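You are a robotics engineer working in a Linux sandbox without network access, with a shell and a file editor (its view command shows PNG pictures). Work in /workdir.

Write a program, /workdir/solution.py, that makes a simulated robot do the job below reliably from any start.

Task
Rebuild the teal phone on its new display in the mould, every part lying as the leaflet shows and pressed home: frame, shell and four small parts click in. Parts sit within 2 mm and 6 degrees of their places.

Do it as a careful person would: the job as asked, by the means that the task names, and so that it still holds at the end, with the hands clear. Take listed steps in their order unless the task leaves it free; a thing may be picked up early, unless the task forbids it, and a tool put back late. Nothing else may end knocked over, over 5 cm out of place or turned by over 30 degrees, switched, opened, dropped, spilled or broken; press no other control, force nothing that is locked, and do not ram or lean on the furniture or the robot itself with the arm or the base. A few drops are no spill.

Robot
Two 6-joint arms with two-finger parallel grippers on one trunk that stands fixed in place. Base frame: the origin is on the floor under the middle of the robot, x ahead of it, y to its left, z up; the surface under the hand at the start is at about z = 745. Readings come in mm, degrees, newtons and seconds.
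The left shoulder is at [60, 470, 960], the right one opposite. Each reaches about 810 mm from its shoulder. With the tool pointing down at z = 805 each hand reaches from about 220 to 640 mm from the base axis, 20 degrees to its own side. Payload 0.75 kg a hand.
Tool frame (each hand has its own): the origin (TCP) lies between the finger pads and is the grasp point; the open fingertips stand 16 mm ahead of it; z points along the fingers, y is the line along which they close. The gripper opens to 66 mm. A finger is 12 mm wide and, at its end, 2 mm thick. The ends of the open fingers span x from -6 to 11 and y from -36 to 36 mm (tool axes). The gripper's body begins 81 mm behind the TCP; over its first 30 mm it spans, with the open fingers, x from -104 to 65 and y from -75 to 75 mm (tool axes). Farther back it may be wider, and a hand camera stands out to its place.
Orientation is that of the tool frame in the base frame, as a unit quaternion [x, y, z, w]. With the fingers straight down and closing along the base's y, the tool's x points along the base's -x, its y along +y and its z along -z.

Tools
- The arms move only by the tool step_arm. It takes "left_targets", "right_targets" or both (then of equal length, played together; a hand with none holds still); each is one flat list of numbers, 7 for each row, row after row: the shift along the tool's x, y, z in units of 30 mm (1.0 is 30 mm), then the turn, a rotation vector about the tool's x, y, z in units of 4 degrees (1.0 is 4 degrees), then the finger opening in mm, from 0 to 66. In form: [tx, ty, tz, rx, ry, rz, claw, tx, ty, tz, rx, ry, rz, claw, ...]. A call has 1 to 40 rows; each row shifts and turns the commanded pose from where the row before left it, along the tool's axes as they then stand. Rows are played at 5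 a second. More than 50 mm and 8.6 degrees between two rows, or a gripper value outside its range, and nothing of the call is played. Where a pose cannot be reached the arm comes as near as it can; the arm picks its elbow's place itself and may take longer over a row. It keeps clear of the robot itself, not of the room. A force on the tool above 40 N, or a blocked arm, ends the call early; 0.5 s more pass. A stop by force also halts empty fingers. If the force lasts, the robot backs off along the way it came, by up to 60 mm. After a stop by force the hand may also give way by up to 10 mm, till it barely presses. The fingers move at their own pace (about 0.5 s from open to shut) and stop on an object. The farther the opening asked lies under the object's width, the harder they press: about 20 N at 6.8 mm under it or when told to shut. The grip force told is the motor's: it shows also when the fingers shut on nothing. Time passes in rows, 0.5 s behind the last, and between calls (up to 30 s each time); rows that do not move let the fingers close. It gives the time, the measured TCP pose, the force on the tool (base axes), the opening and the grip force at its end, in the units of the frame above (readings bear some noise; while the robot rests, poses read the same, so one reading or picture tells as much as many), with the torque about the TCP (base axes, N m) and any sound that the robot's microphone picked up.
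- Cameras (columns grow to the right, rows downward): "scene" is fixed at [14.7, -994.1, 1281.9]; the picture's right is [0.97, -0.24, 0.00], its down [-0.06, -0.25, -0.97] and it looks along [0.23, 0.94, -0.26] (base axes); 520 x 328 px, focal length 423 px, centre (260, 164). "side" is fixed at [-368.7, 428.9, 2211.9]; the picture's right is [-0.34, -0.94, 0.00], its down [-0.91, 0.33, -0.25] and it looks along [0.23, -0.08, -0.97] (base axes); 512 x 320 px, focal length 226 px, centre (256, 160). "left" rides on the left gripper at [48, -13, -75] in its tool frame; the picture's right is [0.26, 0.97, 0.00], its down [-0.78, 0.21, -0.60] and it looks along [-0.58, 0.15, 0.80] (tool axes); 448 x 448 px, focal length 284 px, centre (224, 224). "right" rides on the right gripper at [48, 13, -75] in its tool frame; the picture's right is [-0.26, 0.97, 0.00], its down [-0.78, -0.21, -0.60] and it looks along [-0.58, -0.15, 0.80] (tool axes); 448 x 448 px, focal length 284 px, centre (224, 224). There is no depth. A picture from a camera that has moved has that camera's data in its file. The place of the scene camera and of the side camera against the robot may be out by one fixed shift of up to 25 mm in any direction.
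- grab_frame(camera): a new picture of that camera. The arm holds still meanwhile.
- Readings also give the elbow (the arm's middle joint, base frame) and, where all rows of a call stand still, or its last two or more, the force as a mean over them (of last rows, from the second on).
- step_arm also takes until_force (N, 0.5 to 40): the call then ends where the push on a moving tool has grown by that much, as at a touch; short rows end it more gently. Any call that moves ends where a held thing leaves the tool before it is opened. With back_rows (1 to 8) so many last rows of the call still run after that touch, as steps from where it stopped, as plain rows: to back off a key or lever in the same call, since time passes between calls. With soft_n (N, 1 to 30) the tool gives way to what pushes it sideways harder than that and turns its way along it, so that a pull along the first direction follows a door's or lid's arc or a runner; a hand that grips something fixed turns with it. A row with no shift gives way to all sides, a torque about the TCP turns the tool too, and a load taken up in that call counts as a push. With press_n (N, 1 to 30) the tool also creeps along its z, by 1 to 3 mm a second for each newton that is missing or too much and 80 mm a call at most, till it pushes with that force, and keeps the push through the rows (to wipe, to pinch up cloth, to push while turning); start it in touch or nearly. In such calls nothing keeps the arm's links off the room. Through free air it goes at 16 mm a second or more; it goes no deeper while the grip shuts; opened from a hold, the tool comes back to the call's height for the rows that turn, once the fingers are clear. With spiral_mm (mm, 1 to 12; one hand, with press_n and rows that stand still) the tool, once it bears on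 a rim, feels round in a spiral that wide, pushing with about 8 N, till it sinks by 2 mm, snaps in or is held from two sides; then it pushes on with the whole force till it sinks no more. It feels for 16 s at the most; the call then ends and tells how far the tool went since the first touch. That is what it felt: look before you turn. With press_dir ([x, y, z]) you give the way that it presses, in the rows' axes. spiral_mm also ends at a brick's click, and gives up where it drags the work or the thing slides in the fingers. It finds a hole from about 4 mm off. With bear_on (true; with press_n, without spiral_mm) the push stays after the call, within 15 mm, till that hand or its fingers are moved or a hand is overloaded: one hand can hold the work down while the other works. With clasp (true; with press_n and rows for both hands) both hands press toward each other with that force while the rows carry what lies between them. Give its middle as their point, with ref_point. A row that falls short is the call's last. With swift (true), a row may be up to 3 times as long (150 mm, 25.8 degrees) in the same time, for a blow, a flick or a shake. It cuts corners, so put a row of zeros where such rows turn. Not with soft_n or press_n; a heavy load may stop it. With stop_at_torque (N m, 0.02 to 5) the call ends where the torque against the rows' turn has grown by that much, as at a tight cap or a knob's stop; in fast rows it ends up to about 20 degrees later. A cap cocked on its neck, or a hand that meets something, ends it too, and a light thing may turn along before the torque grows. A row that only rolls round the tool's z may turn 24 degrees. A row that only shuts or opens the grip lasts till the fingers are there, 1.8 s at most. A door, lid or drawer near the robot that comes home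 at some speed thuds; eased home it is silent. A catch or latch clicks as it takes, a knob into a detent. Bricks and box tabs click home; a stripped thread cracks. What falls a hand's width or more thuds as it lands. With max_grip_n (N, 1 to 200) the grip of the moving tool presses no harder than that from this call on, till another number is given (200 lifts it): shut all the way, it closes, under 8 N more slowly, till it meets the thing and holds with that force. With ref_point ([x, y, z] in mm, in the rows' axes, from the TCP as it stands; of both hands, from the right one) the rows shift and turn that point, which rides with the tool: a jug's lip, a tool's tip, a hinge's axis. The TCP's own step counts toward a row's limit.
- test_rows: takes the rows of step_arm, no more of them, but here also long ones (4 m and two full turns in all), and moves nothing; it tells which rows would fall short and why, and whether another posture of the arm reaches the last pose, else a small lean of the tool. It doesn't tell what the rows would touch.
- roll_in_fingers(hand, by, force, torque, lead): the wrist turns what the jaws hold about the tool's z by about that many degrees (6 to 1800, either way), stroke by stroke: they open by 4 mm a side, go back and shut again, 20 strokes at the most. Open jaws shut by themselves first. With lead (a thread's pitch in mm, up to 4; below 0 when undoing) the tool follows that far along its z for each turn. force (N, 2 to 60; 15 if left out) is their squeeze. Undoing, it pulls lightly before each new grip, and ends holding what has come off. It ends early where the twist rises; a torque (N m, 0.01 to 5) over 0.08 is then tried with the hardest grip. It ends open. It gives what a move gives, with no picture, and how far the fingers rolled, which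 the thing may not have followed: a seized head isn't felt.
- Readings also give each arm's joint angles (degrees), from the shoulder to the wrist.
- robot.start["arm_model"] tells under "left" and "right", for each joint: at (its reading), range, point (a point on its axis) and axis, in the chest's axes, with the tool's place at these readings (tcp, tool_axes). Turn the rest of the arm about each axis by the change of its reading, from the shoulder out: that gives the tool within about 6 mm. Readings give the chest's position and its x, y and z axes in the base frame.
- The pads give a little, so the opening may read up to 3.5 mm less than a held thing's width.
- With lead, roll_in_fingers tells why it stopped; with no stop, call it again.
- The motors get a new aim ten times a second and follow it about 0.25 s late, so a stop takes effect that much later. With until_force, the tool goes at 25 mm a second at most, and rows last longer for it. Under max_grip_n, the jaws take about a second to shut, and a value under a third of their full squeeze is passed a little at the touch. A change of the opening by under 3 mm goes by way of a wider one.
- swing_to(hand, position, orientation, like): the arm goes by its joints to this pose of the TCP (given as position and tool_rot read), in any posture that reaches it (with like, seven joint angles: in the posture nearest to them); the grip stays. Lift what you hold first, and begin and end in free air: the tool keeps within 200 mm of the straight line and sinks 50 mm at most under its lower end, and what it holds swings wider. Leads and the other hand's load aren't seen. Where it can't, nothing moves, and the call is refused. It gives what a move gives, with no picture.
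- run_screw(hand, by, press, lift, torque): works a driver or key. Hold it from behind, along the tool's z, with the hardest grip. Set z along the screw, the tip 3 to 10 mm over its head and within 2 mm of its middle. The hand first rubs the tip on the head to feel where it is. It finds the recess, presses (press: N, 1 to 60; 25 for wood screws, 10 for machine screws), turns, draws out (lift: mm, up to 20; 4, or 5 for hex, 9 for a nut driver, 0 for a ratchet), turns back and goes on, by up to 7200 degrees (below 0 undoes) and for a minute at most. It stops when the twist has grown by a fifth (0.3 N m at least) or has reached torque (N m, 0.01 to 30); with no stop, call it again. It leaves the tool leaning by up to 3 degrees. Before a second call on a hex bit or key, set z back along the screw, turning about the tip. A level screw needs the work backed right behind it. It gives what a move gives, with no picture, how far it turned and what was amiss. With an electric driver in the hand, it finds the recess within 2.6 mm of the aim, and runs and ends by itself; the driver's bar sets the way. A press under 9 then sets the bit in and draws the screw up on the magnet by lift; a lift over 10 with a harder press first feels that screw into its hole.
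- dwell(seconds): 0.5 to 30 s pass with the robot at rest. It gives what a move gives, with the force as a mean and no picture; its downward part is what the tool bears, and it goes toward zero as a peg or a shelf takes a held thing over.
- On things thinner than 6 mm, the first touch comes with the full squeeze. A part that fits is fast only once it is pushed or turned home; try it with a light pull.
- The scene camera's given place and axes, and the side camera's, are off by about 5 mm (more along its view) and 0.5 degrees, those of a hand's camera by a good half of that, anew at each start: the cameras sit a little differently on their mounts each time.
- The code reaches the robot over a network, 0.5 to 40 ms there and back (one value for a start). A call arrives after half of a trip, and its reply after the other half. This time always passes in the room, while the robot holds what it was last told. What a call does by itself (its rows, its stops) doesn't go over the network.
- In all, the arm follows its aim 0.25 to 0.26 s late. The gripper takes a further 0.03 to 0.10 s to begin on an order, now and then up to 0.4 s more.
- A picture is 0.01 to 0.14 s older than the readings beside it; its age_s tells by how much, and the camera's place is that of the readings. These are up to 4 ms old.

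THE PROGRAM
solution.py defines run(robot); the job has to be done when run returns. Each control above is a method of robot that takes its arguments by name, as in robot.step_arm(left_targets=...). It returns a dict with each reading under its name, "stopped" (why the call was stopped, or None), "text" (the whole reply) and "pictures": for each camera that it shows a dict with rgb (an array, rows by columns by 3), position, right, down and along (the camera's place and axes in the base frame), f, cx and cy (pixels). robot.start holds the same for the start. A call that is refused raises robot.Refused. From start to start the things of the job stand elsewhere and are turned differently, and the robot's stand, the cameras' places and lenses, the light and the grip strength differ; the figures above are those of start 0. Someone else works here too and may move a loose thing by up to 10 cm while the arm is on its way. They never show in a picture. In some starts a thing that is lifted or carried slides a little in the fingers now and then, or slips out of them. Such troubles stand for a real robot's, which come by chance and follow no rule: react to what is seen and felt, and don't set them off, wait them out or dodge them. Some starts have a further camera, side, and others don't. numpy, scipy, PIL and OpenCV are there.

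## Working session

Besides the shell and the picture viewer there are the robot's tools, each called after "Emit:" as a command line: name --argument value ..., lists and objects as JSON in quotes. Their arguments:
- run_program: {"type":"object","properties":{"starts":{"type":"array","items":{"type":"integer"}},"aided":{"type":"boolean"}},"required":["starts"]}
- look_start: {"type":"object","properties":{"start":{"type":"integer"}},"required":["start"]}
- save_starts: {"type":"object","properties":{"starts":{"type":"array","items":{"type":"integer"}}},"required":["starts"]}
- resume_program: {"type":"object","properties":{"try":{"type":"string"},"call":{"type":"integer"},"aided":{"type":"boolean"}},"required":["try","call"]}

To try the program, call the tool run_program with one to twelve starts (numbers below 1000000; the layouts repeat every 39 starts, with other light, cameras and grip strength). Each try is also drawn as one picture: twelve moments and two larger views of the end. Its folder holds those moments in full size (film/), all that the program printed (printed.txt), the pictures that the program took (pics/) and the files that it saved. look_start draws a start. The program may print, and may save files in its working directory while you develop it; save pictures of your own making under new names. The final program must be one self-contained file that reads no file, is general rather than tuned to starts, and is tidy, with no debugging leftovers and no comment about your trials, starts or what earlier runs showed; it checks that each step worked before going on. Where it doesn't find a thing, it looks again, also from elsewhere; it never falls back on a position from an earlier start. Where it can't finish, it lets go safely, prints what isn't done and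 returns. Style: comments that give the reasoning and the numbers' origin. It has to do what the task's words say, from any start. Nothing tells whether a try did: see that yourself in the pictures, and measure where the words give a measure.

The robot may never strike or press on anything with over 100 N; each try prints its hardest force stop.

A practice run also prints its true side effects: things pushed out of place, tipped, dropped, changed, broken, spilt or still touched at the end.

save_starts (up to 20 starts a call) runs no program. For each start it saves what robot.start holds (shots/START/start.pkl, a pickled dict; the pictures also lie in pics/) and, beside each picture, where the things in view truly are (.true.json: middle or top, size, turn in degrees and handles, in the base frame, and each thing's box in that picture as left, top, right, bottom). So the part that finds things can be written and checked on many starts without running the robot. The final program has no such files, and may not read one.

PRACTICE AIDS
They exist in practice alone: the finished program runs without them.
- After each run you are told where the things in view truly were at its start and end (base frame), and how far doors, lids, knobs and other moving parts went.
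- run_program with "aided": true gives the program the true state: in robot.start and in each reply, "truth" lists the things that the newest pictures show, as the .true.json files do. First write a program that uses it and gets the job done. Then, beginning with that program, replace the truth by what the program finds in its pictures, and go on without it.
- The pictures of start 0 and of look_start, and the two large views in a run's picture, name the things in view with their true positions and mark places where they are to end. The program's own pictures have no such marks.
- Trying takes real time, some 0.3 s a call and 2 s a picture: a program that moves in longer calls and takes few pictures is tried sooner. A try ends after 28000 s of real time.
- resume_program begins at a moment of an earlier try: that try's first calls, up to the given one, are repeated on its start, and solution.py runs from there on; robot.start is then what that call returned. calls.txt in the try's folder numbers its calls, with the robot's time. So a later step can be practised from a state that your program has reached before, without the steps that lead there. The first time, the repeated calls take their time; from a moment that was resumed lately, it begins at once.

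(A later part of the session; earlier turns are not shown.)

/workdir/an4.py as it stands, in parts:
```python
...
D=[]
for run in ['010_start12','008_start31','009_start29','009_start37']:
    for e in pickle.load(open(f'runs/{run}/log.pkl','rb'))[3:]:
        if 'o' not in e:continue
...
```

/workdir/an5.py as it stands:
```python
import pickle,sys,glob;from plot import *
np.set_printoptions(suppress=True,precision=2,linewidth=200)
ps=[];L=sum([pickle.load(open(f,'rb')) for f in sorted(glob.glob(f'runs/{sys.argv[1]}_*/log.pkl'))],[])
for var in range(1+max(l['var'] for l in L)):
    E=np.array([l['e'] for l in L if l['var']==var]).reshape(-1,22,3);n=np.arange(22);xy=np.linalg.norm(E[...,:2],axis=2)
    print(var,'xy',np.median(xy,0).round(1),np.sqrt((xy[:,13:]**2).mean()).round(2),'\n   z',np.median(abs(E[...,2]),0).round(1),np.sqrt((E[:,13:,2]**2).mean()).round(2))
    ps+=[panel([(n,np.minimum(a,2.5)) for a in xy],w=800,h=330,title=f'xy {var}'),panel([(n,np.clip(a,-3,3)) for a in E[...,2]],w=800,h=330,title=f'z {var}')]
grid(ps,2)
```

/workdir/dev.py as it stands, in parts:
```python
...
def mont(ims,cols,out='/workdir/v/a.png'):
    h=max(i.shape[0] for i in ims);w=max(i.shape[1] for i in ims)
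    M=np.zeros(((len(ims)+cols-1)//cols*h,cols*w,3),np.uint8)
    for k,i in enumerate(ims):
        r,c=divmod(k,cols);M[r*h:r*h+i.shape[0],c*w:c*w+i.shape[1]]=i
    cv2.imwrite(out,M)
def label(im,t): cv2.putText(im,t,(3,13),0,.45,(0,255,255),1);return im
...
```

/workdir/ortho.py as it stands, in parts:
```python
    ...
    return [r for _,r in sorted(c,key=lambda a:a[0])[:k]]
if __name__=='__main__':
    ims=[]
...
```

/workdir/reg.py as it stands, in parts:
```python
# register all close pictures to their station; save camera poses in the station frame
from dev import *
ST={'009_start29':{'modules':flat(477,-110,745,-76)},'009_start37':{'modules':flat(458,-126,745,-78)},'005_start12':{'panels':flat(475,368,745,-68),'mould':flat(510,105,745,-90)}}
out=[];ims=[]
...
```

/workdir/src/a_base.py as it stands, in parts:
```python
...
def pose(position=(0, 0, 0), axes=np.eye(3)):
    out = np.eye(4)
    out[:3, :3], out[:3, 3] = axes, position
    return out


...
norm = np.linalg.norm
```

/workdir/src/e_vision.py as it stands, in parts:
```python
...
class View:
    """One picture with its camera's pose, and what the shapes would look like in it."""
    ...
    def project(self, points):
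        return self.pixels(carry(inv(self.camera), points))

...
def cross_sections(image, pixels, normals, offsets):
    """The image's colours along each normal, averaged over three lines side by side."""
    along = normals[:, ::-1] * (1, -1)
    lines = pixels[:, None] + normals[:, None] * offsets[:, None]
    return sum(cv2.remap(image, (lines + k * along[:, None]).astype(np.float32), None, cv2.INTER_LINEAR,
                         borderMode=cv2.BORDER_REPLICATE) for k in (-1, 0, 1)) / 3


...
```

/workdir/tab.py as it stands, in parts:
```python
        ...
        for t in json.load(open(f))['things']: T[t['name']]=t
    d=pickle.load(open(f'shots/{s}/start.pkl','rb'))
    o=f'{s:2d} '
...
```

Emit:
run_program --starts '[12,31,2,29,37,0]'

```text
start 12: the program ran to its end; ended at 270 s after 292 calls; force stops 0; side effects: none; picture: runs/013_start12/film.png
truly, at the start (base frame, mm): small display middle [391.0, 335.0, 759.0], turned -68.0 degrees; main board middle [612.0, -63.0, 759.0], turned -88.0 degrees; slim battery middle [616.0, -193.0, 760.0], turned -88.0 degrees; mid frame middle [475.0, 368.0, 760.0], turned -68.0 degrees; teal phone shell middle [559.0, 401.0, 762.0], turned -68.0 degrees; panel rest middle [475.0, 368.0, 751.0], turned -68.0 degrees; display mould middle [510.0, 105.0, 758.0], turned -90.0 degrees; red phone middle [650.0, -675.0, 785.0], turned -90.0 degrees; yellow phone middle [650.0, -765.0, 785.0], turned -90.0 degrees
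truly, at the end (base frame, mm): small display middle [391.0, 335.0, 759.0], turned -68.0 degrees; main board middle [612.0, -63.0, 759.0], turned -88.0 degrees; slim battery middle [616.0, -193.0, 760.0], turned -88.0 degrees; mid frame middle [475.0, 368.0, 760.0], turned -68.0 degrees; teal phone shell middle [559.0, 401.0, 762.0], turned -68.0 degrees; display mould middle [510.0, 105.0, 758.0], turned -90.0 degrees; module rest middle [558.0, -137.0, 751.0], turned -88.0 degrees; panel rest middle [475.0, 368.0, 751.0], turned -68.0 degrees; red phone middle [650.0, -675.0, 785.0], turned -90.0 degrees; yellow phone middle [650.0, -765.0, 785.0], turned -90.0 degrees; phone leaflet middle [806.0, 71.0, 878.0], turned -92.0 degrees
84.44768738881669
65.87770978375579
79.6537669065699

start 31: the program ran to its end; ended at 264 s after 292 calls; force stops 0; side effects: none; picture: runs/013_start31/film.png
truly, at the start (base frame, mm): small display middle [468.0, 397.0, 759.0], turned -115.0 degrees; main board middle [620.0, -91.0, 759.0], turned -109.0 degrees; slim battery middle [578.0, -214.0, 760.0], turned -109.0 degrees; mid frame middle [549.0, 359.0, 760.0], turned -115.0 degrees; teal phone shell middle [631.0, 321.0, 762.0], turned -115.0 degrees; red phone middle [650.0, -675.0, 785.0], turned -90.0 degrees; yellow phone middle [650.0, -765.0, 785.0], turned -90.0 degrees; display mould middle [510.0, 105.0, 758.0], turned -90.0 degrees
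truly, at the end (base frame, mm): small display middle [468.0, 397.0, 759.0], turned -115.0 degrees; main board middle [620.0, -91.0, 759.0], turned -109.0 degrees; slim battery middle [578.0, -214.0, 760.0], turned -109.0 degrees; mid frame middle [549.0, 359.0, 760.0], turned -115.0 degrees; teal phone shell middle [631.0, 321.0, 762.0], turned -115.0 degrees; display mould middle [510.0, 105.0, 758.0], turned -90.0 degrees; module rest middle [544.0, -142.0, 751.0], turned -109.0 degrees; red phone middle [650.0, -675.0, 785.0], turned -90.0 degrees; panel rest middle [549.0, 359.0, 751.0], turned -115.0 degrees; yellow phone middle [650.0, -765.0, 785.0], turned -90.0 degrees; phone leaflet middle [815.0, -10.0, 878.0], turned -87.0 degrees
84.50907316451276
65.95365375100346
79.73930226097093

start 2: the program ran to its end; ended at 279 s after 292 calls; force stops 0; side effects: none; picture: runs/013_start2/film.png
truly, at the start (base frame, mm): small display middle [404.0, 367.0, 759.0], turned -100.0 degrees; earpiece middle [425.0, -142.0, 760.0], turned -83.0 degrees; selfie camera middle [431.0, -187.0, 760.0], turned -83.0 degrees; vibration motor middle [420.0, -96.0, 760.0], turned -83.0 degrees; main board middle [554.0, -86.0, 759.0], turned -83.0 degrees; charging board middle [560.0, -141.0, 760.0], turned -83.0 degrees; headphone jack middle [437.0, -239.0, 760.0], turned -83.0 degrees; slim battery middle [569.0, -215.0, 760.0], turned -83.0 degrees; mid frame middle [493.0, 351.0, 760.0], turned -100.0 degrees; main camera middle [475.0, -89.0, 760.0], turned -83.0 degrees; shield lid middle [482.0, -141.0, 759.0], turned -83.0 degrees; loudspeaker middle [488.0, -194.0, 760.0], turned -83.0 degrees; teal phone shell middle [581.0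, 334.0, 762.0], turned -100.0 degrees; module rest middle [507.0, -164.0, 751.0], turned -83.0 degrees; display mould middle [510.0, 105.0, 758.0], turned -90.0 degrees; panel rest middle [493.0, 351.0, 751.0], turned -100.0 degrees
truly, at the end (base frame, mm): small display middle [404.0, 367.0, 759.0], turned -100.0 degrees; earpiece middle [425.0, -142.0, 760.0], turned -83.0 degrees; selfie camera middle [431.0, -187.0, 760.0], turned -83.0 degrees; vibration motor middle [420.0, -96.0, 760.0], turned -83.0 degrees; main board middle [554.0, -86.0, 759.0], turned -83.0 degrees; charging board middle [560.0, -141.0, 760.0], turned -83.0 degrees; headphone jack middle [437.0, -239.0, 760.0], turned -83.0 degrees; slim battery middle [569.0, -215.0, 760.0], turned -83.0 degrees; mid frame middle [493.0, 351.0, 760.0], turned -100.0 degrees; main camera middle [475.0, -89.0, 760.0], turned -83.0 degrees; shield lid middle [482.0, -141.0, 759.0], turned -83.0 degrees; loudspeaker middle [488.0, -194.0, 760.0], turned -83.0 degrees; teal phone shell middle [581.0, 334.0, 762.0], turned -100.0 degrees; display mould middle [510.0, 105.0, 758.0], turned -90.0 degrees; module rest middle [507.0, -164.0, 751.0], turned -83.0 degrees; panel rest middle [493.0, 351.0, 751.0], turned -100.0 degrees
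84.53569083156913
65.94773514081851
79.7138633719187

start 29: the program ran to its end; ended at 306 s after 292 calls; force stops 0; side effects: none; picture: runs/013_start29/film.png
truly, at the start (base frame, mm): small display middle [343.0, 434.0, 759.0], turned -106.0 degrees; earpiece middle [393.0, -98.0, 760.0], turned -76.0 degrees; selfie camera middle [405.0, -143.0, 760.0], turned -76.0 degrees; vibration motor middle [382.0, -54.0, 760.0], turned -76.0 degrees; main board middle [513.0, -26.0, 759.0], turned -76.0 degrees; charging board middle [527.0, -80.0, 760.0], turned -76.0 degrees; headphone jack middle [418.0, -193.0, 760.0], turned -76.0 degrees; slim battery middle [545.0, -152.0, 760.0], turned -76.0 degrees; mid frame middle [429.0, 409.0, 760.0], turned -106.0 degrees; main camera middle [436.0, -40.0, 760.0], turned -76.0 degrees; shield lid middle [449.0, -90.0, 759.0], turned -76.0 degrees; loudspeaker middle [462.0, -142.0, 760.0], turned -76.0 degrees; teal phone shell middle [516.0, 384.0, 762.0], turned -106.0 degrees; module rest middle [477.0, -110.0, 751.0], turned -76.0 degrees; display mould middle [510.0, 155.0, 758.0], turned -90.0 degrees; panel rest middle [429.0, 409.0, 751.0], turned -106.0 degrees
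truly, at the end (base frame, mm): small display middle [343.0, 434.0, 759.0], turned -106.0 degrees; earpiece middle [393.0, -98.0, 760.0], turned -76.0 degrees; selfie camera middle [405.0, -143.0, 760.0], turned -76.0 degrees; vibration motor middle [382.0, -54.0, 760.0], turned -76.0 degrees; main board middle [513.0, -26.0, 759.0], turned -76.0 degrees; charging board middle [527.0, -80.0, 760.0], turned -76.0 degrees; headphone jack middle [418.0, -193.0, 760.0], turned -76.0 degrees; slim battery middle [545.0, -152.0, 760.0], turned -76.0 degrees; mid frame middle [429.0, 409.0, 760.0], turned -106.0 degrees; main camera middle [436.0, -40.0, 760.0], turned -76.0 degrees; shield lid middle [449.0, -90.0, 759.0], turned -76.0 degrees; loudspeaker middle [462.0, -142.0, 760.0], turned -76.0 degrees; teal phone shell middle [516.0, 384.0, 762.0], turned -106.0 degrees; display mould middle [506.0, 157.0, 758.0], turned -92.0 degrees; module rest middle [477.0, -110.0, 751.0], turned -76.0 degrees; phone leaflet middle [785.0, 188.0, 878.0], turned -93.0 degrees
84.52602578016547
65.94254994848109
79.70475077272386

start 37: the program ran to its end; ended at 265 s after 292 calls; force stops 0; side effects: none; picture: runs/013_start37/film.png
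truly, at the start (base frame, mm): small display middle [379.0, 363.0, 759.0], turned -91.0 degrees; earpiece middle [375.0, -111.0, 760.0], turned -78.0 degrees; selfie camera middle [384.0, -156.0, 760.0], turned -78.0 degrees; vibration motor middle [365.0, -66.0, 760.0], turned -78.0 degrees; main board middle [497.0, -43.0, 759.0], turned -78.0 degrees; charging board middle [509.0, -98.0, 760.0], turned -78.0 degrees; headphone jack middle [395.0, -207.0, 760.0], turned -78.0 degrees; slim battery middle [525.0, -170.0, 760.0], turned -78.0 degrees; mid frame middle [469.0, 361.0, 760.0], turned -91.0 degrees; main camera middle [420.0, -54.0, 760.0], turned -78.0 degrees; shield lid middle [431.0, -105.0, 759.0], turned -78.0 degrees; loudspeaker middle [442.0, -158.0, 760.0], turned -78.0 degrees; teal phone shell middle [559.0, 359.0, 762.0], turned -91.0 degrees; camera glass middle [453.0, -208.0, 759.0], turned -78.0 degrees; panel rest middle [469.0, 361.0, 751.0], turned -91.0 degrees; module rest middle [458.0, -126.0, 751.0], turned -78.0 degrees
truly, at the end (base frame, mm): small display middle [379.0, 363.0, 759.0], turned -91.0 degrees; earpiece middle [375.0, -111.0, 760.0], turned -78.0 degrees; selfie camera middle [384.0, -156.0, 760.0], turned -78.0 degrees; main board middle [497.0, -43.0, 759.0], turned -78.0 degrees; charging board middle [509.0, -98.0, 760.0], turned -78.0 degrees; headphone jack middle [395.0, -207.0, 760.0], turned -78.0 degrees; slim battery middle [525.0, -170.0, 760.0], turned -78.0 degrees; mid frame middle [469.0, 361.0, 760.0], turned -91.0 degrees; shield lid middle [431.0, -105.0, 759.0], turned -78.0 degrees; loudspeaker middle [442.0, -158.0, 760.0], turned -78.0 degrees; teal phone shell middle [559.0, 359.0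, 762.0], turned -91.0 degrees; camera glass middle [453.0, -208.0, 759.0], turned -78.0 degrees; module rest middle [458.0, -126.0, 751.0], turned -78.0 degrees; display mould middle [510.0, 105.0, 758.0], turned -90.0 degrees; panel rest middle [469.0, 361.0, 751.0], turned -91.0 degrees
84.51873790163086
65.95883904998277
79.74841545862796

start 0: the program ran to its end; ended at 267 s after 292 calls; force stops 0; side effects: none; picture: runs/013_start0/film.png
truly, at the start (base frame, mm): small display middle [418.0, 302.0, 759.0], turned -89.0 degrees; earpiece middle [405.0, -158.0, 760.0], turned -66.0 degrees; selfie camera middle [424.0, -200.0, 760.0], turned -66.0 degrees; vibration motor middle [387.0, -116.0, 760.0], turned -66.0 degrees; main board middle [511.0, -67.0, 759.0], turned -66.0 degrees; charging board middle [534.0, -118.0, 760.0], turned -66.0 degrees; headphone jack middle [445.0, -247.0, 760.0], turned -66.0 degrees; slim battery middle [564.0, -185.0, 760.0], turned -66.0 degrees; mid frame middle [508.0, 303.0, 760.0], turned -89.0 degrees; main camera middle [438.0, -93.0, 760.0], turned -66.0 degrees; shield lid middle [459.0, -141.0, 759.0], turned -66.0 degrees; loudspeaker middle [481.0, -190.0, 760.0], turned -66.0 degrees; teal phone shell middle [598.0, 305.0, 762.0], turned -89.0 degrees; camera glass middle [502.0, -237.0, 759.0], turned -66.0 degrees; module rest middle [490.0, -155.0, 751.0], turned -66.0 degrees; panel rest middle [508.0, 303.0, 751.0], turned -89.0 degrees
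truly, at the end (base frame, mm): small display middle [418.0, 302.0, 759.0], turned -89.0 degrees; earpiece middle [405.0, -158.0, 760.0], turned -66.0 degrees; selfie camera middle [424.0, -200.0, 760.0], turned -66.0 degrees; vibration motor middle [387.0, -116.0, 760.0], turned -66.0 degrees; main board middle [511.0, -67.0, 759.0], turned -66.0 degrees; charging board middle [534.0, -118.0, 760.0], turned -66.0 degrees; headphone jack middle [445.0, -247.0, 760.0], turned -66.0 degrees; slim battery middle [564.0, -185.0, 760.0], turned -66.0 degrees; mid frame middle [508.0, 303.0, 760.0], turned -89.0 degrees; main camera middle [438.0, -93.0, 760.0], turned -66.0 degrees; shield lid middle [459.0, -141.0, 759.0], turned -66.0 degrees; loudspeaker middle [481.0, -190.0, 760.0], turned -66.0 degrees; teal phone shell middle [598.0, 305.0, 762.0], turned -89.0 degrees; camera glass middle [502.0, -237.0, 759.0], turned -66.0 degrees; display mould middle [510.0, 105.0, 758.0], turned -90.0 degrees; module rest middle [490.0, -155.0, 751.0], turned -66.0 degrees
84.50907316451276
65.95365375100346
79.73930226097093
```

```bash
cd /workdir; python3 an5.py 013
```

```text
0 xy [3.7 1.8 1.2 0.7 0.6 0.6 0.5 0.9 0.8 0.6 0.6 0.7 0.7 0.7 0.9 1.1 1.  1.  0.9 0.8 0.9 0.8] 24.17 
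   z [1.9 1.7 1.4 0.7 0.5 0.5 0.5 0.4 0.5 0.4 0.4 0.4 0.3 0.8 1.2 1.4 1.8 1.  0.6 0.7 0.8 1.2] 1.7
1 xy [3.5 2.2 0.8 0.5 0.7 0.5 0.5 1.  1.2 1.2 1.  1.  0.9 1.  1.4 1.4 1.  0.9 0.8 1.1 1.1 1. ] 20.49 
   z [2.7 0.7 0.4 0.2 0.3 0.4 0.5 1.  0.7 1.  0.9 0.5 0.8 1.2 1.3 1.  1.3 0.8 1.1 1.2 1.  1. ] 1.82
2 xy [2.2 0.9 0.7 0.7 0.7 0.3 0.3 0.9 1.  0.8 0.6 0.4 0.5 0.9 0.5 0.5 0.6 0.8 0.4 0.5 0.7 0.4] 27.54 
   z [3.5 1.5 0.7 0.5 0.4 0.4 0.3 0.5 0.8 0.4 0.5 0.4 0.3 0.9 1.  0.7 1.  0.9 1.  1.  1.1 0.7] 2.52
3 xy [3.2 1.5 0.9 0.5 0.5 0.4 0.5 0.9 0.7 0.7 0.7 1.  0.7 0.7 0.9 0.9 0.6 0.4 0.6 0.7 0.6 0.6] 37.87 
   z [2.9 1.2 0.7 0.5 0.4 0.4 0.4 0.3 0.4 0.4 0.7 0.7 0.8 1.1 1.7 1.1 0.9 1.1 1.1 0.7 0.5 0.4] 2.87
```

View /workdir/v/a.png

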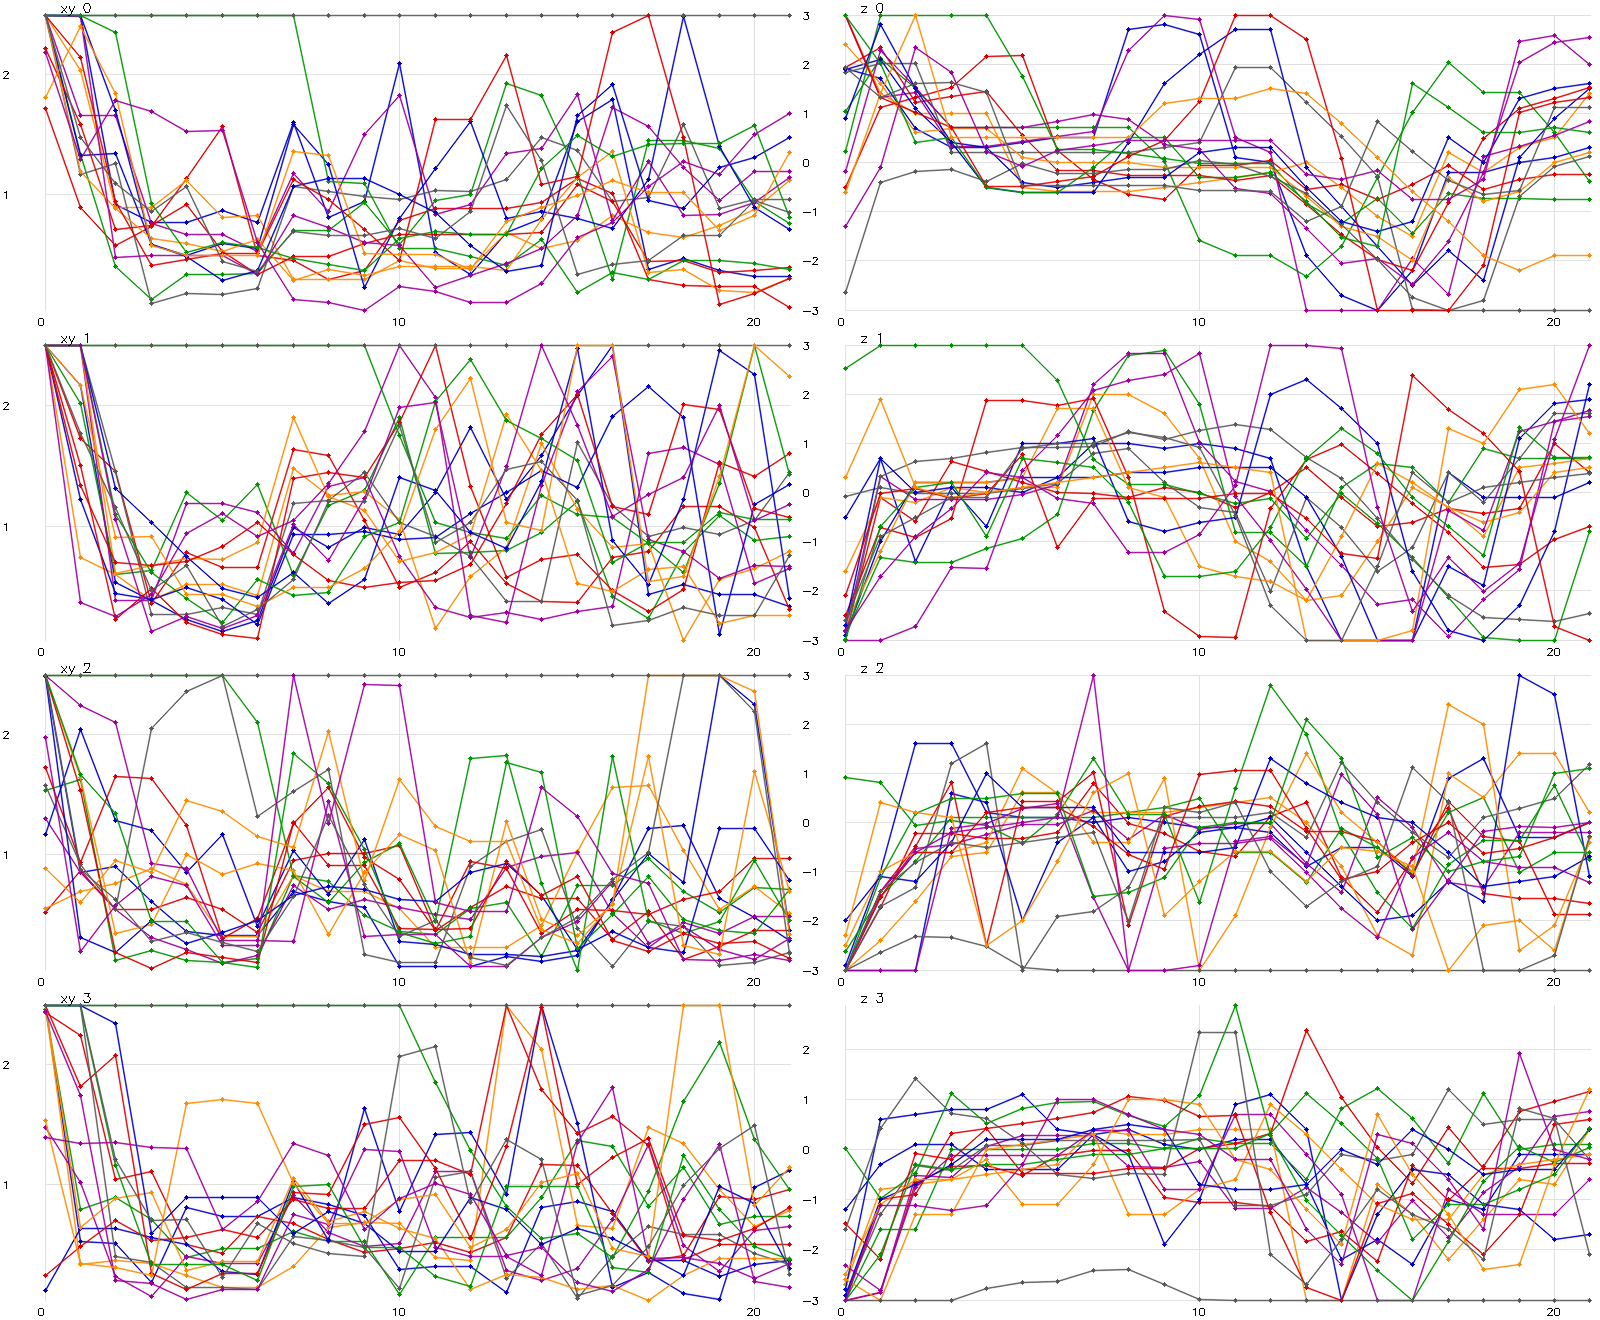

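```bash
cd /workdir && python3 - <<'E'
import pickle,glob,numpy as np
np.set_printoptions(suppress=True,precision=2,linewidth=200)
for f in sorted(glob.glob('runs/013_*/log.pkl')):
    L=pickle.load(open(f,'rb'))
    for i in range(1,len(L)):
        l=L[i]
        if l['var']==0 and i%22>3 and np.linalg.norm(l['e']-l['e0'])>2.3:
            print(f[5:16],l['k'],i%22,'move',l['e0']-l['e'],'dq',(l['q']-L[i-1]['q'])[[0,1,2,3,4]],'dqc',(l['qc']-L[i-1]['qc'])[[0,1,2,3,4]],'lag',L[i-1]['lag'][[1,2,4]],l['lag'][[1,2,4]])
L=pickle.load(open('runs/013_start29/log.pkl','rb'))
for l in L[::22]:print(l['k'],l['e'],l['q'],l['qc'])
E
```

```text
013_start0/ 0 8 move [-2.04  1.27 -2.2 ] dq [ 0.01  0.07  0.26 -0.14  0.17] dqc [-0.01 -0.22  0.35  0.01 -0.13] lag [-0.96 -0.03 -0.06] [-1.25  0.06 -0.35]
013_start0/ 0 11 move [ 1.3  -0.94  2.5 ] dq [ 0.04  0.05 -0.62 -0.15  0.49] dqc [-0.    0.13 -0.56 -0.04  0.43] lag [-1.26 -0.56 -0.05] [-1.19 -0.5  -0.11]
013_start0/ 0 17 move [-1.2  0.9 -2.7] dq [-0.   -0.06  0.68  0.06 -0.61] dqc [ 0.01 -0.04  0.5   0.04 -0.45] lag [-0.76  0.04 -0.23] [-0.74 -0.15 -0.07]
013_start0/ 2 16 move [-0.53  1.2  -2.01] dq [ 0.06 -0.05  0.49 -0.06 -0.39] dqc [ 0.02 -0.06  0.29  0.03 -0.23] lag [-0.79  0.63 -0.47] [-0.8   0.42 -0.3 ]
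013_start12 0 17 move [-1.23  0.7  -2.4 ] dq [ 0.01 -0.01  0.5  -0.05 -0.4 ] dqc [ 0.01  0.04  0.26  0.03 -0.29] lag [-0.64  0.31 -0.54] [-0.59  0.07 -0.43]
013_start12 1 8 move [-1.06  1.46 -1.65] dq [ 0.02 -0.03  0.3  -0.07  0.06] dqc [-0.02 -0.18  0.27  0.04 -0.07] lag [-0.85 -0.4   0.24] [-1.   -0.43  0.11]
013_start12 1 11 move [ 0.7  -0.79  2.4 ] dq [-0.01  0.03 -0.55 -0.18  0.49] dqc [-0.02  0.09 -0.54 -0.16  0.4 ] lag [-0.98 -1.17  0.52] [-0.91 -1.15  0.43]
013_start12 1 13 move [ 1.33 -1.45  2.82] dq [ 0.03  0.02 -0.59 -0.2   0.26] dqc [-0.03  0.15 -0.17  0.    0.04] lag [-0.81 -1.36  0.54] [-0.68 -0.95  0.31]
013_start12 1 16 move [-0.6   1.13 -2.4 ] dq [ 0.    0.02  0.47  0.25 -0.32] dqc [-0.02  0.01  0.57  0.23 -0.5 ] lag [-0.51 -0.42  0.08] [-0.51 -0.32 -0.1 ]
013_start12 1 18 move [-1.2   1.23 -3.5 ] dq [-0.04  0.02  0.68  0.35 -0.5 ] dqc [-0.04  0.06  0.35  0.18 -0.34] lag [-0.43 -0.13 -0.17] [-0.38 -0.47 -0.01]
013_start12 2 16 move [ 1.   -1.66  2.  ] dq [ 0.05  0.08 -0.57 -0.18  0.27] dqc [-0.04  0.22 -0.25  0.    0.03] lag [-0.43 -1.58  0.84] [-0.28 -1.26  0.61]
013_start2/ 0 13 move [ 0.3 -1.3  2.1] dq [-0.09  0.02 -0.48 -0.03  0.47] dqc [-0.02  0.12 -0.41 -0.02  0.29] lag [-1.1  -0.67  0.19] [-1.01 -0.6   0.02]
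013_start2/ 0 19 move [-1.13  0.64 -2.5 ] dq [-0.03  0.08  0.36  0.05 -0.28] dqc [ 0.04 -0.16  0.61  0.04 -0.45] lag [-0.44 -0.4   0.05] [-0.68 -0.16 -0.12]
013_start2/ 2 4 move [-2.36  0.9   0.07] dq [-0.17 -0.12  0.17 -0.07  0.4 ] dqc [-0.25  0.09 -0.68 -0.06  0.64] lag [-3.61  0.15  3.11] [-3.41 -0.7   3.35]
013_start2/ 2 5 move [ 1.39 -4.46  7.04] dq [-0.19 -0.02 -1.39  0.02  1.07] dqc [-0.23  0.36 -1.19 -0.09  0.86] lag [-3.41 -0.7   3.35] [-3.03 -0.5   3.15]
013_start2/ 2 6 move [-2.4  -2.53  1.5 ] dq [-0.34 -0.03 -0.26 -0.07  0.27] dqc [-0.27 -0.04 -0.15  0.01  0.24] lag [-3.03 -0.5   3.15] [-3.04 -0.39  3.12]
013_start2/ 2 7 move [-3.2  -2.55 -0.  ] dq [-0.4  -0.02  0.04 -0.05 -0.1 ] dqc [-0.28 -0.06  0.07  0.03  0.05] lag [-3.04 -0.39  3.12] [-3.07 -0.36  3.27]
013_start2/ 2 8 move [-2.13 -0.87  0.09] dq [-0.23  0.03 -0.1  -0.06  0.28] dqc [-0.22 -0.08  0.13  0.03  0.01] lag [-3.07 -0.36  3.27] [-3.19 -0.13  3.  ]
013_start29 0 17 move [-0.97  0.93 -2.4 ] dq [-0.05 -0.06  0.63  0.25 -0.57] dqc [ 0.03  0.01  0.37  0.03 -0.38] lag [-0.41  0.11 -0.41] [-0.33 -0.16 -0.23]
013_start29 1 19 move [-0.95  1.43 -2.24] dq [ 0.05 -0.03  0.43 -0.05 -0.18] dqc [ 0.05 -0.11  0.24  0.04 -0.14] lag [-0.75  0.64 -0.51] [-0.84  0.45 -0.47]
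013_start29 2 5 move [-2.34  0.35 -0.35] dq [-0.2  -0.45  1.1   0.61 -0.69] dqc [-0.35 -0.28  0.59  0.09 -0.21] lag [-11.46   7.58  11.65] [-11.3    7.07  12.13]
013_start29 2 6 move [-2.4   0.11  0.2 ] dq [-0.2  -0.32  0.61  0.2  -0.13] dqc [-0.35 -0.3   0.57  0.08 -0.17] lag [-11.3    7.07  12.13] [-11.27   7.02  12.09]
013_start29 2 7 move [-2.6   0.39 -0.  ] dq [-0.18 -0.39  0.81  0.23 -0.3 ] dqc [-0.35 -0.28  0.56  0.09 -0.18] lag [-11.27   7.02  12.09] [-11.16   6.78  12.2 ]
013_start29 2 9 move [-3.4  0.4  0. ] dq [-0.26 -0.46  0.95  0.31 -0.29] dqc [-0.36 -0.28  0.54  0.08 -0.17] lag [-11.22   6.81  12.2 ] [-11.04   6.41  12.32]
013_start29 2 11 move [-3.63  0.97  0.08] dq [-0.27 -0.43  0.83  0.2   0.01] dqc [-0.36 -0.28  0.53  0.08 -0.15] lag [-11.01   6.25  12.55] [-10.86   5.94  12.39]
013_start31 0 17 move [-1.1   0.74 -2.4 ] dq [-0.04 -0.    0.51  0.15 -0.42] dqc [ 0.05 -0.09  0.46  0.03 -0.38] lag [-0.44  0.   -0.25] [-0.53 -0.04 -0.2 ]
013_start31 1 11 move [-1.56  1.06 -1.95] dq [-0.04 -0.    0.32 -0.04  0.05] dqc [ 0.01 -0.11  0.07 -0.02  0.03] lag [-1.01 -0.23  0.19] [-1.12 -0.48  0.17]
013_start31 1 15 move [ 1.33 -1.52  2.82] dq [-0.    0.1  -0.74 -0.16  0.44] dqc [ 0.03  0.19 -0.23 -0.02  0.02] lag [-0.75 -1.65  0.8 ] [-0.67 -1.14  0.39]
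013_start31 1 18 move [ 0.3  1.3 -2.4] dq [ 0.11  0.05  0.41  0.15 -0.45] dqc [ 0.07 -0.04  0.69  0.23 -0.6 ] lag [-0.49 -0.63  0.38] [-0.57 -0.35  0.23]
013_start31 1 19 move [-0.93  1.23 -3.12] dq [ 0.01  0.06  0.49  0.15 -0.34] dqc [ 0.   -0.08  0.42  0.13 -0.3 ] lag [-0.57 -0.35  0.23] [-0.71 -0.42  0.26]
013_start31 2 16 move [-2.16  1.38 -4.03] dq [-0.1   0.11  0.57 -0.02 -0.33] dqc [-0.01 -0.04  0.43  0.06 -0.38] lag [-0.37 -0.39  0.09] [-0.52 -0.54  0.04]
013_start37 1 19 move [-1.13  1.46 -2.82] dq [-0.02  0.04  0.48  0.2  -0.19] dqc [ 0.05 -0.11  0.25  0.04 -0.15] lag [-0.8   0.11 -0.15] [-0.94 -0.12 -0.11]
013_start37 2 15 move [-0.93  1.02 -2.41] dq [-0.01  0.04  0.41 -0.   -0.29] dqc [-0.03 -0.04  0.33  0.05 -0.27] lag [-0.53 -0.15 -0.17] [-0.61 -0.23 -0.15]
0 [ 2.74 -2.98  2.4 ] [-38.02  42.37  72.23   8.48  57.39 -41.98] [-38.23  42.12  71.45   8.8   57.26 -42.4 ]
0 [ 3.05 -0.55 -2.7 ] [-38.11  42.6   71.91   8.57  57.56 -41.87] [-37.99  42.14  71.41   8.75  57.25 -42.14]
0 [ 0.89 -3.04 -2.5 ] [-37.95  42.9   70.99   8.58  57.91 -41.76] [-38.15  42.46  70.3    8.71  58.05 -42.17]
0 [ 3.78 -3.03 -2.6 ] [-38.06  42.66  71.72   8.55  57.69 -41.79] [-38.13  42.26  70.88   8.74  57.67 -42.21]
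1 [ 0.02 -2.53 -0.18] [-49.57  48.56  64.68  29.3   50.94 115.  ] [-49.69  48.14  64.53  29.48  50.79 114.74]
1 [ 3.42 -0.8  -3.08] [-49.49  49.07  64.51  29.03  51.08 115.31] [-49.24  48.3   64.22  29.29  50.72 115.31]
1 [ 2.36 -1.5  -3.02] [-49.49  48.99  64.33  29.07  51.29 115.27] [-49.26  48.38  64.14  29.3   50.72 115.28]
1 [ 1.04 -2.21 -2.32] [-49.64  49.04  64.27  29.18  51.25 114.94] [-49.79  48.01  64.82  29.57  50.69 114.54]
2 [-121.78  -34.22   -2.64] [-50.07  53.94  63.01  28.03  49.03 114.05] [-59.55  42.71  70.83  14.99  59.6  113.61]
2 [-126.28  -35.99   -3.26] [-49.88  53.53  63.53  28.1   48.68 114.22] [-59.55  42.71  70.83  14.99  59.6  113.61]
2 [-122.31  -39.12   -3.02] [-50.1   53.13  64.67  28.33  48.53 113.7 ] [-59.63  42.78  69.71  14.85  60.63 113.83]
2 [-171.88  -79.3    -3.1 ] [-43.36  54.33  62.51  26.16  46.37 121.44] [-59.51  42.87  69.75  14.85  60.48 113.92]
```

View /workdir/runs/013_start29/film.png

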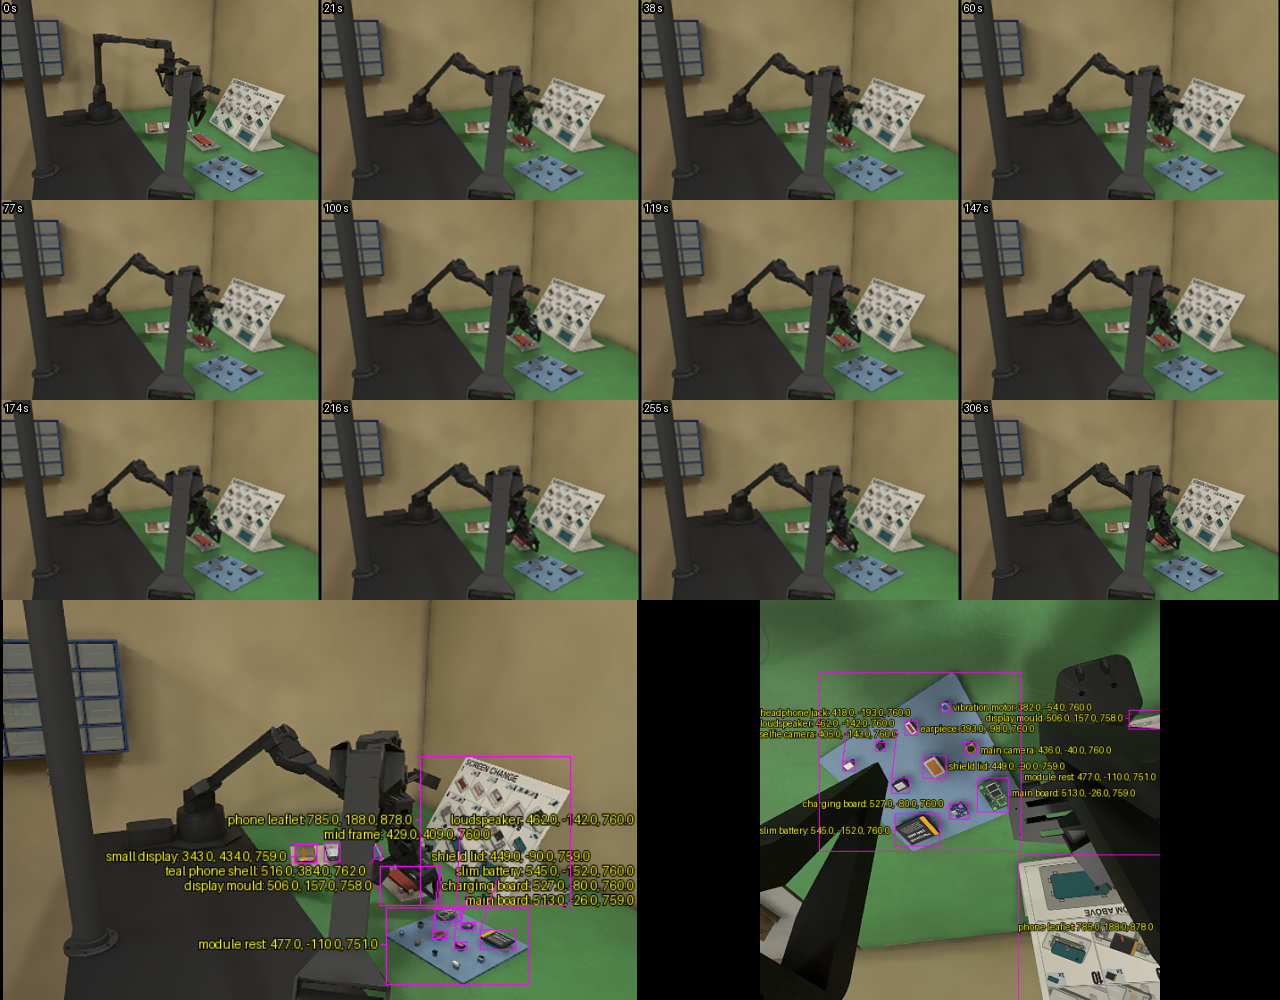

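```bash
cd /workdir
python3 - <<'E'
import pickle,cv2,numpy as np
L=pickle.load(open('runs/009_start29/log.pkl','rb'))
ims=[]
for e in L:
    if e.get('tag') in('fing66','fing35','fing10') and e['h']=='right':
        im=(np.sqrt(e['pic']['rgb']/255.)*330).clip(0,255).astype(np.uint8)[...,::-1]
        ims.append(cv2.resize(im,None,fx=1.4,fy=1.4,interpolation=cv2.INTER_CUBIC));print(e['op'])
ed=[cv2.resize(e['pic']['rgb'][...,::-1],None,fx=1.4,fy=1.4) for e in L if e.get('tag')=='edge']
cv2.imwrite('v/a.png',np.vstack([np.hstack(ims),np.hstack(ed)]))
for e in L:
    if e.get('tag')=='edge':print({k:v for k,v in e['pic'].items() if k!='rgb'})
E
```

```text
35.0
10.1
65.9
{'position': array([ 252.7,  314.6, 1070.3]), 'right': array([-0.2531,  0.9674,  0.0152]), 'down': array([0.7861, 0.1965, 0.586 ]), 'along': array([ 0.5639,  0.1602, -0.8101]), 'f': 284.3, 'cx': 224.0, 'cy': 224.0, 'age_s': 0.129}
{'position': array([ 283.6,  -84.3, 1060.6]), 'right': array([ 0.2562,  0.966 , -0.0346]), 'down': array([ 0.7875, -0.1879,  0.5869]), 'along': array([ 0.5605, -0.1776, -0.8088]), 'f': 284.3, 'cx': 224.0, 'cy': 224.0, 'age_s': 0.104}
{'position': array([353.2, -89.4, 979.7]), 'right': array([-0.7095, -0.7038, -0.0364]), 'down': array([-0.6395,  0.6212,  0.453 ]), 'along': array([-0.2962,  0.3446, -0.8908]), 'f': 284.3, 'cx': 224.0, 'cy': 224.0, 'age_s': 0.123}
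```

View /workdir/v/a.png

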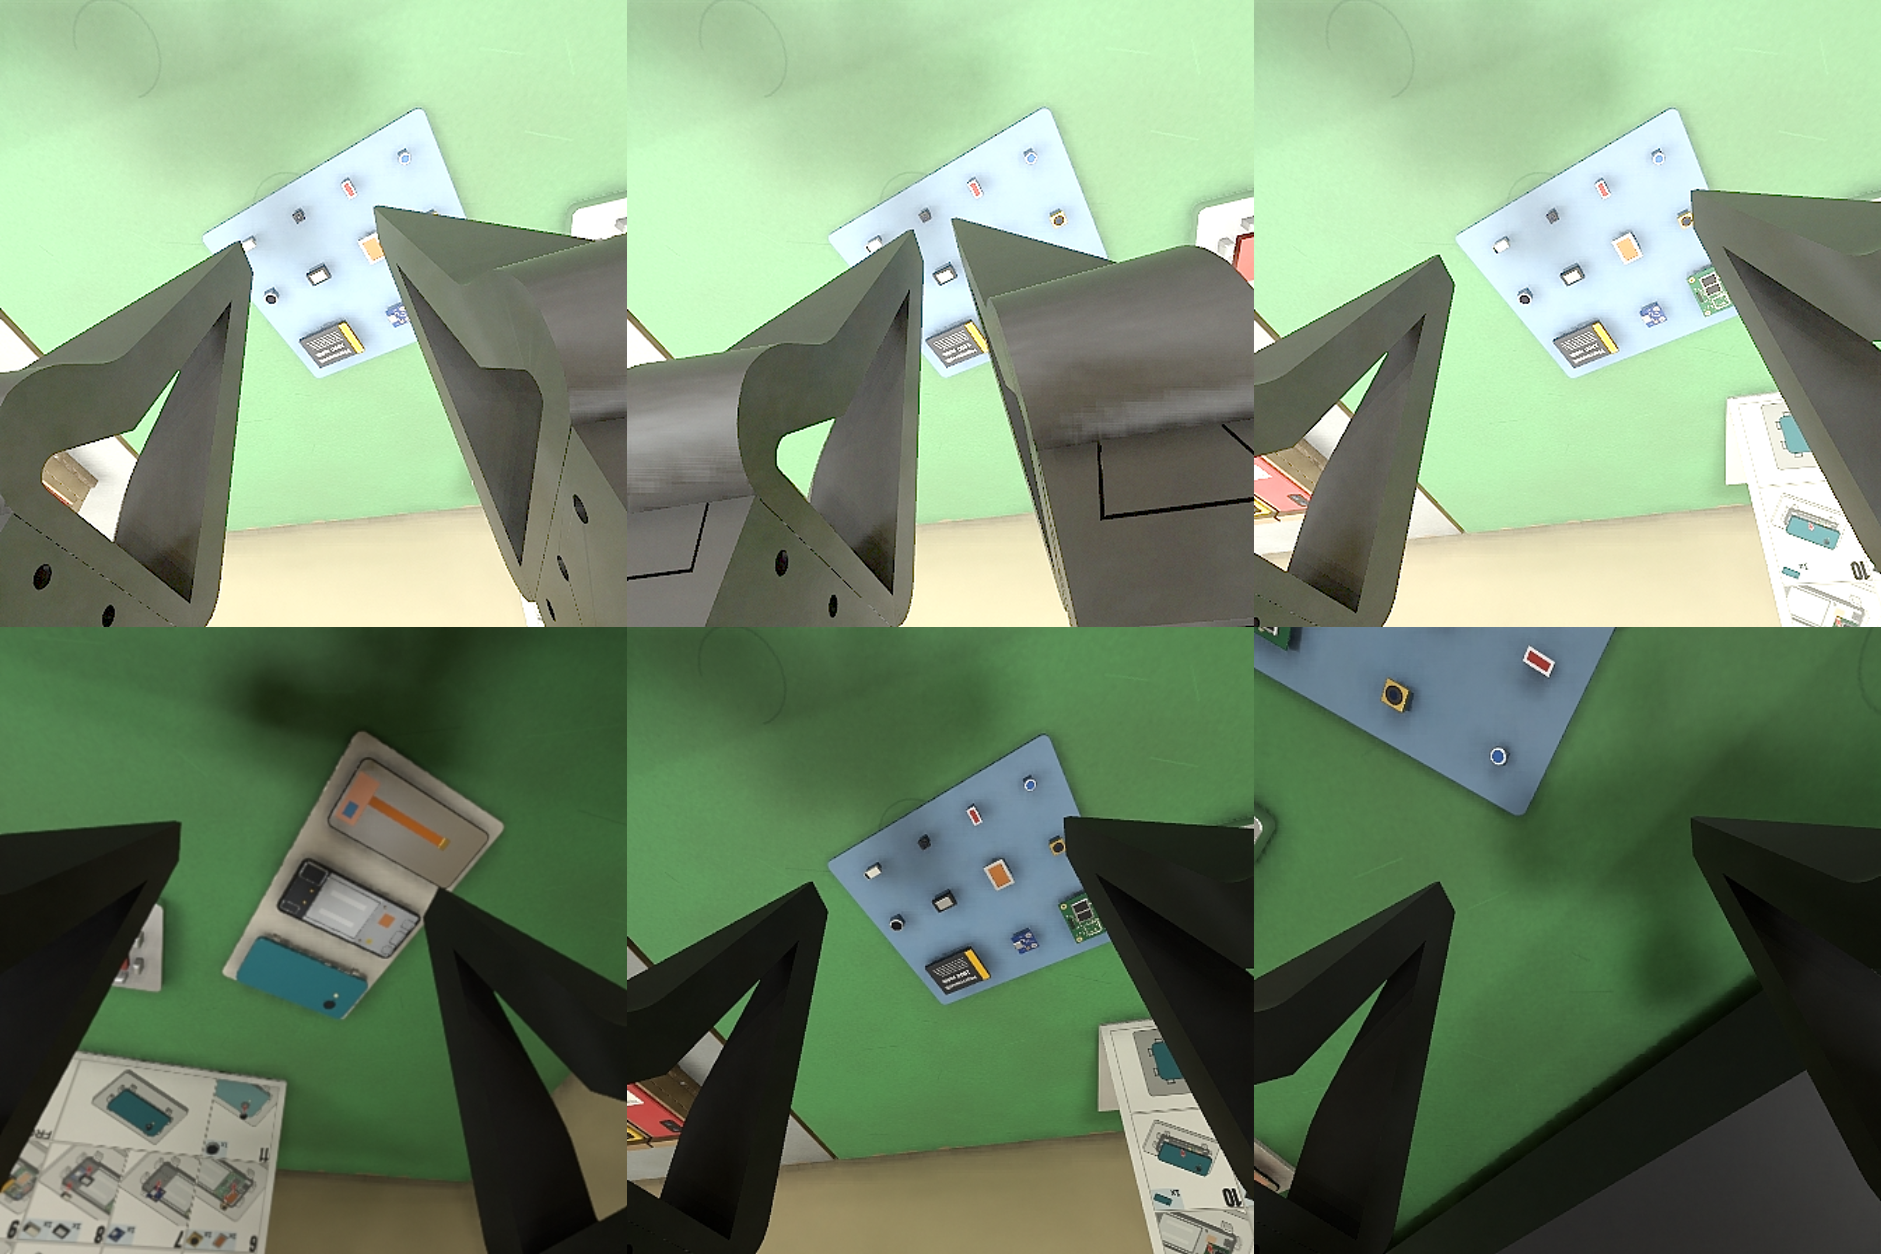

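```bash
cd /workdir && cat > fing.py <<'E'
from dev import *
from scipy.optimize import least_squares
def edge_points(v,a,b,n,reach,side):
    t=np.linspace(0,1,n)[:,None];px=a+(b-a)*t;d=(b-a)/norm(b-a);nr=np.tile(np.array([d[1],-d[0]])*side,(n,1))
    off=np.arange(-reach,reach+.1,.25);S=cross_sections(v.image,px,nr,off).mean(2)
    g=S[:,8:]-S[:,:-8];dark=S[:,:-8]
    g=g*(dark<np.median(dark.min(1))+3.5)
    k=np.clip(g.argmax(1),5,g.shape[1]-6);w=np.array([g[i,k[i]-5:k[i]+6] for i in range(n)]);w=np.maximum(w-w.max(1,keepdims=True)*.5,0)
    o=off[k+4]+(w*np.arange(-5,6)).sum(1)/(w.sum(1)+1e-9)*.25
    return px+nr*o[:,None],g.max(1)
# right hand, tool frame, fingers shut; sign of y per finger
def lines(P):
    return P
INIT={1:dict(A=(7.9,0,18.6),B=(-2,0,18.6),K=(9.7,4.2,-40.5),C=(-22,0,-45)),-1:dict(A=(7.9,0,18.6),B=(-2,0,18.6),K=(9.7,-4.2,-40.5),C=(-22,0,-45))}
CAMP=np.array([48,13,-75.]);CAMR=np.array([[-0.2566,0.9665,0],[-0.7755,-0.2060,-0.5968],[-0.5768,-0.1531,0.8024]]).T
def pics():
    out=[]
    for run in['005_start12','009_start29','009_start37','006_start2']:
        if not os.path.exists(f'runs/{run}/log.pkl'):continue
        for e in pickle.load(open(f'runs/{run}/log.pkl','rb')):
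            if e.get('tag') in('fing66','fing50','fing35'):out.append((run+e['h'],e['h'],float(e['tag'][4:]),e['pic']))
    for s in range(39):
        d=pickle.load(open(f'shots/{s}/start.pkl','rb'))
        for h in('left','right'):out.append((f'{s}{h}',h,66.,d['pictures'][h]))
    return out
def mirrored(pic,h):
    p=dict(pic)
    if h=='left':p['rgb']=p['rgb'][:,::-1]
    v=View(p);v.camera=pose(CAMP,Rotation.from_matrix(CAMR).as_matrix());return v
if __name__=='__main__':
    ims=[]
    for key,h,op,pic in pics()[:12]:
        v=mirrored(pic,h);im=cv2.resize((v.image*22).clip(0,255).astype(np.uint8)[...,::-1],None,fx=2,fy=2,interpolation=cv2.INTER_CUBIC)
        for s,D in INIT.items():
            Q=v.project(np.array([D[k] for k in'KABC'])+[0,s*op/2,0])
            cv2.polylines(im,[np.rint(Q*2+.5).astype(np.int32)],False,(0,0,255),1)
        ims.append(label(im[200:700],f'{key} {op}'))
    mont(ims[:6],2)
    v=View(pickle.load(open('runs/009_start29/log.pkl','rb'))[-1]['pic']) if 0 else None
    p=np.array([353.2,-89.4,979.7]);R=np.array([[-0.7095,-0.7038,-0.0364],[-0.6395,0.6212,0.453],[-0.2962,0.3446,-0.8908]]).T
    for u,w in((247,327),(318,366)):
        d=R@[(u-224)/284.3,(w-224)/284.3,1];print([(p+d*(z-p[2])/d[2]).round() for z in(745,790,833)])
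E
python3 fing.py
```

```text
[array([165.,  76., 745.]), array([201.,  44., 790.]), array([236.,  14., 833.])]
[array([ 58.,  57., 745.]), array([115.,  29., 790.]), array([169.,   2., 833.])]
```

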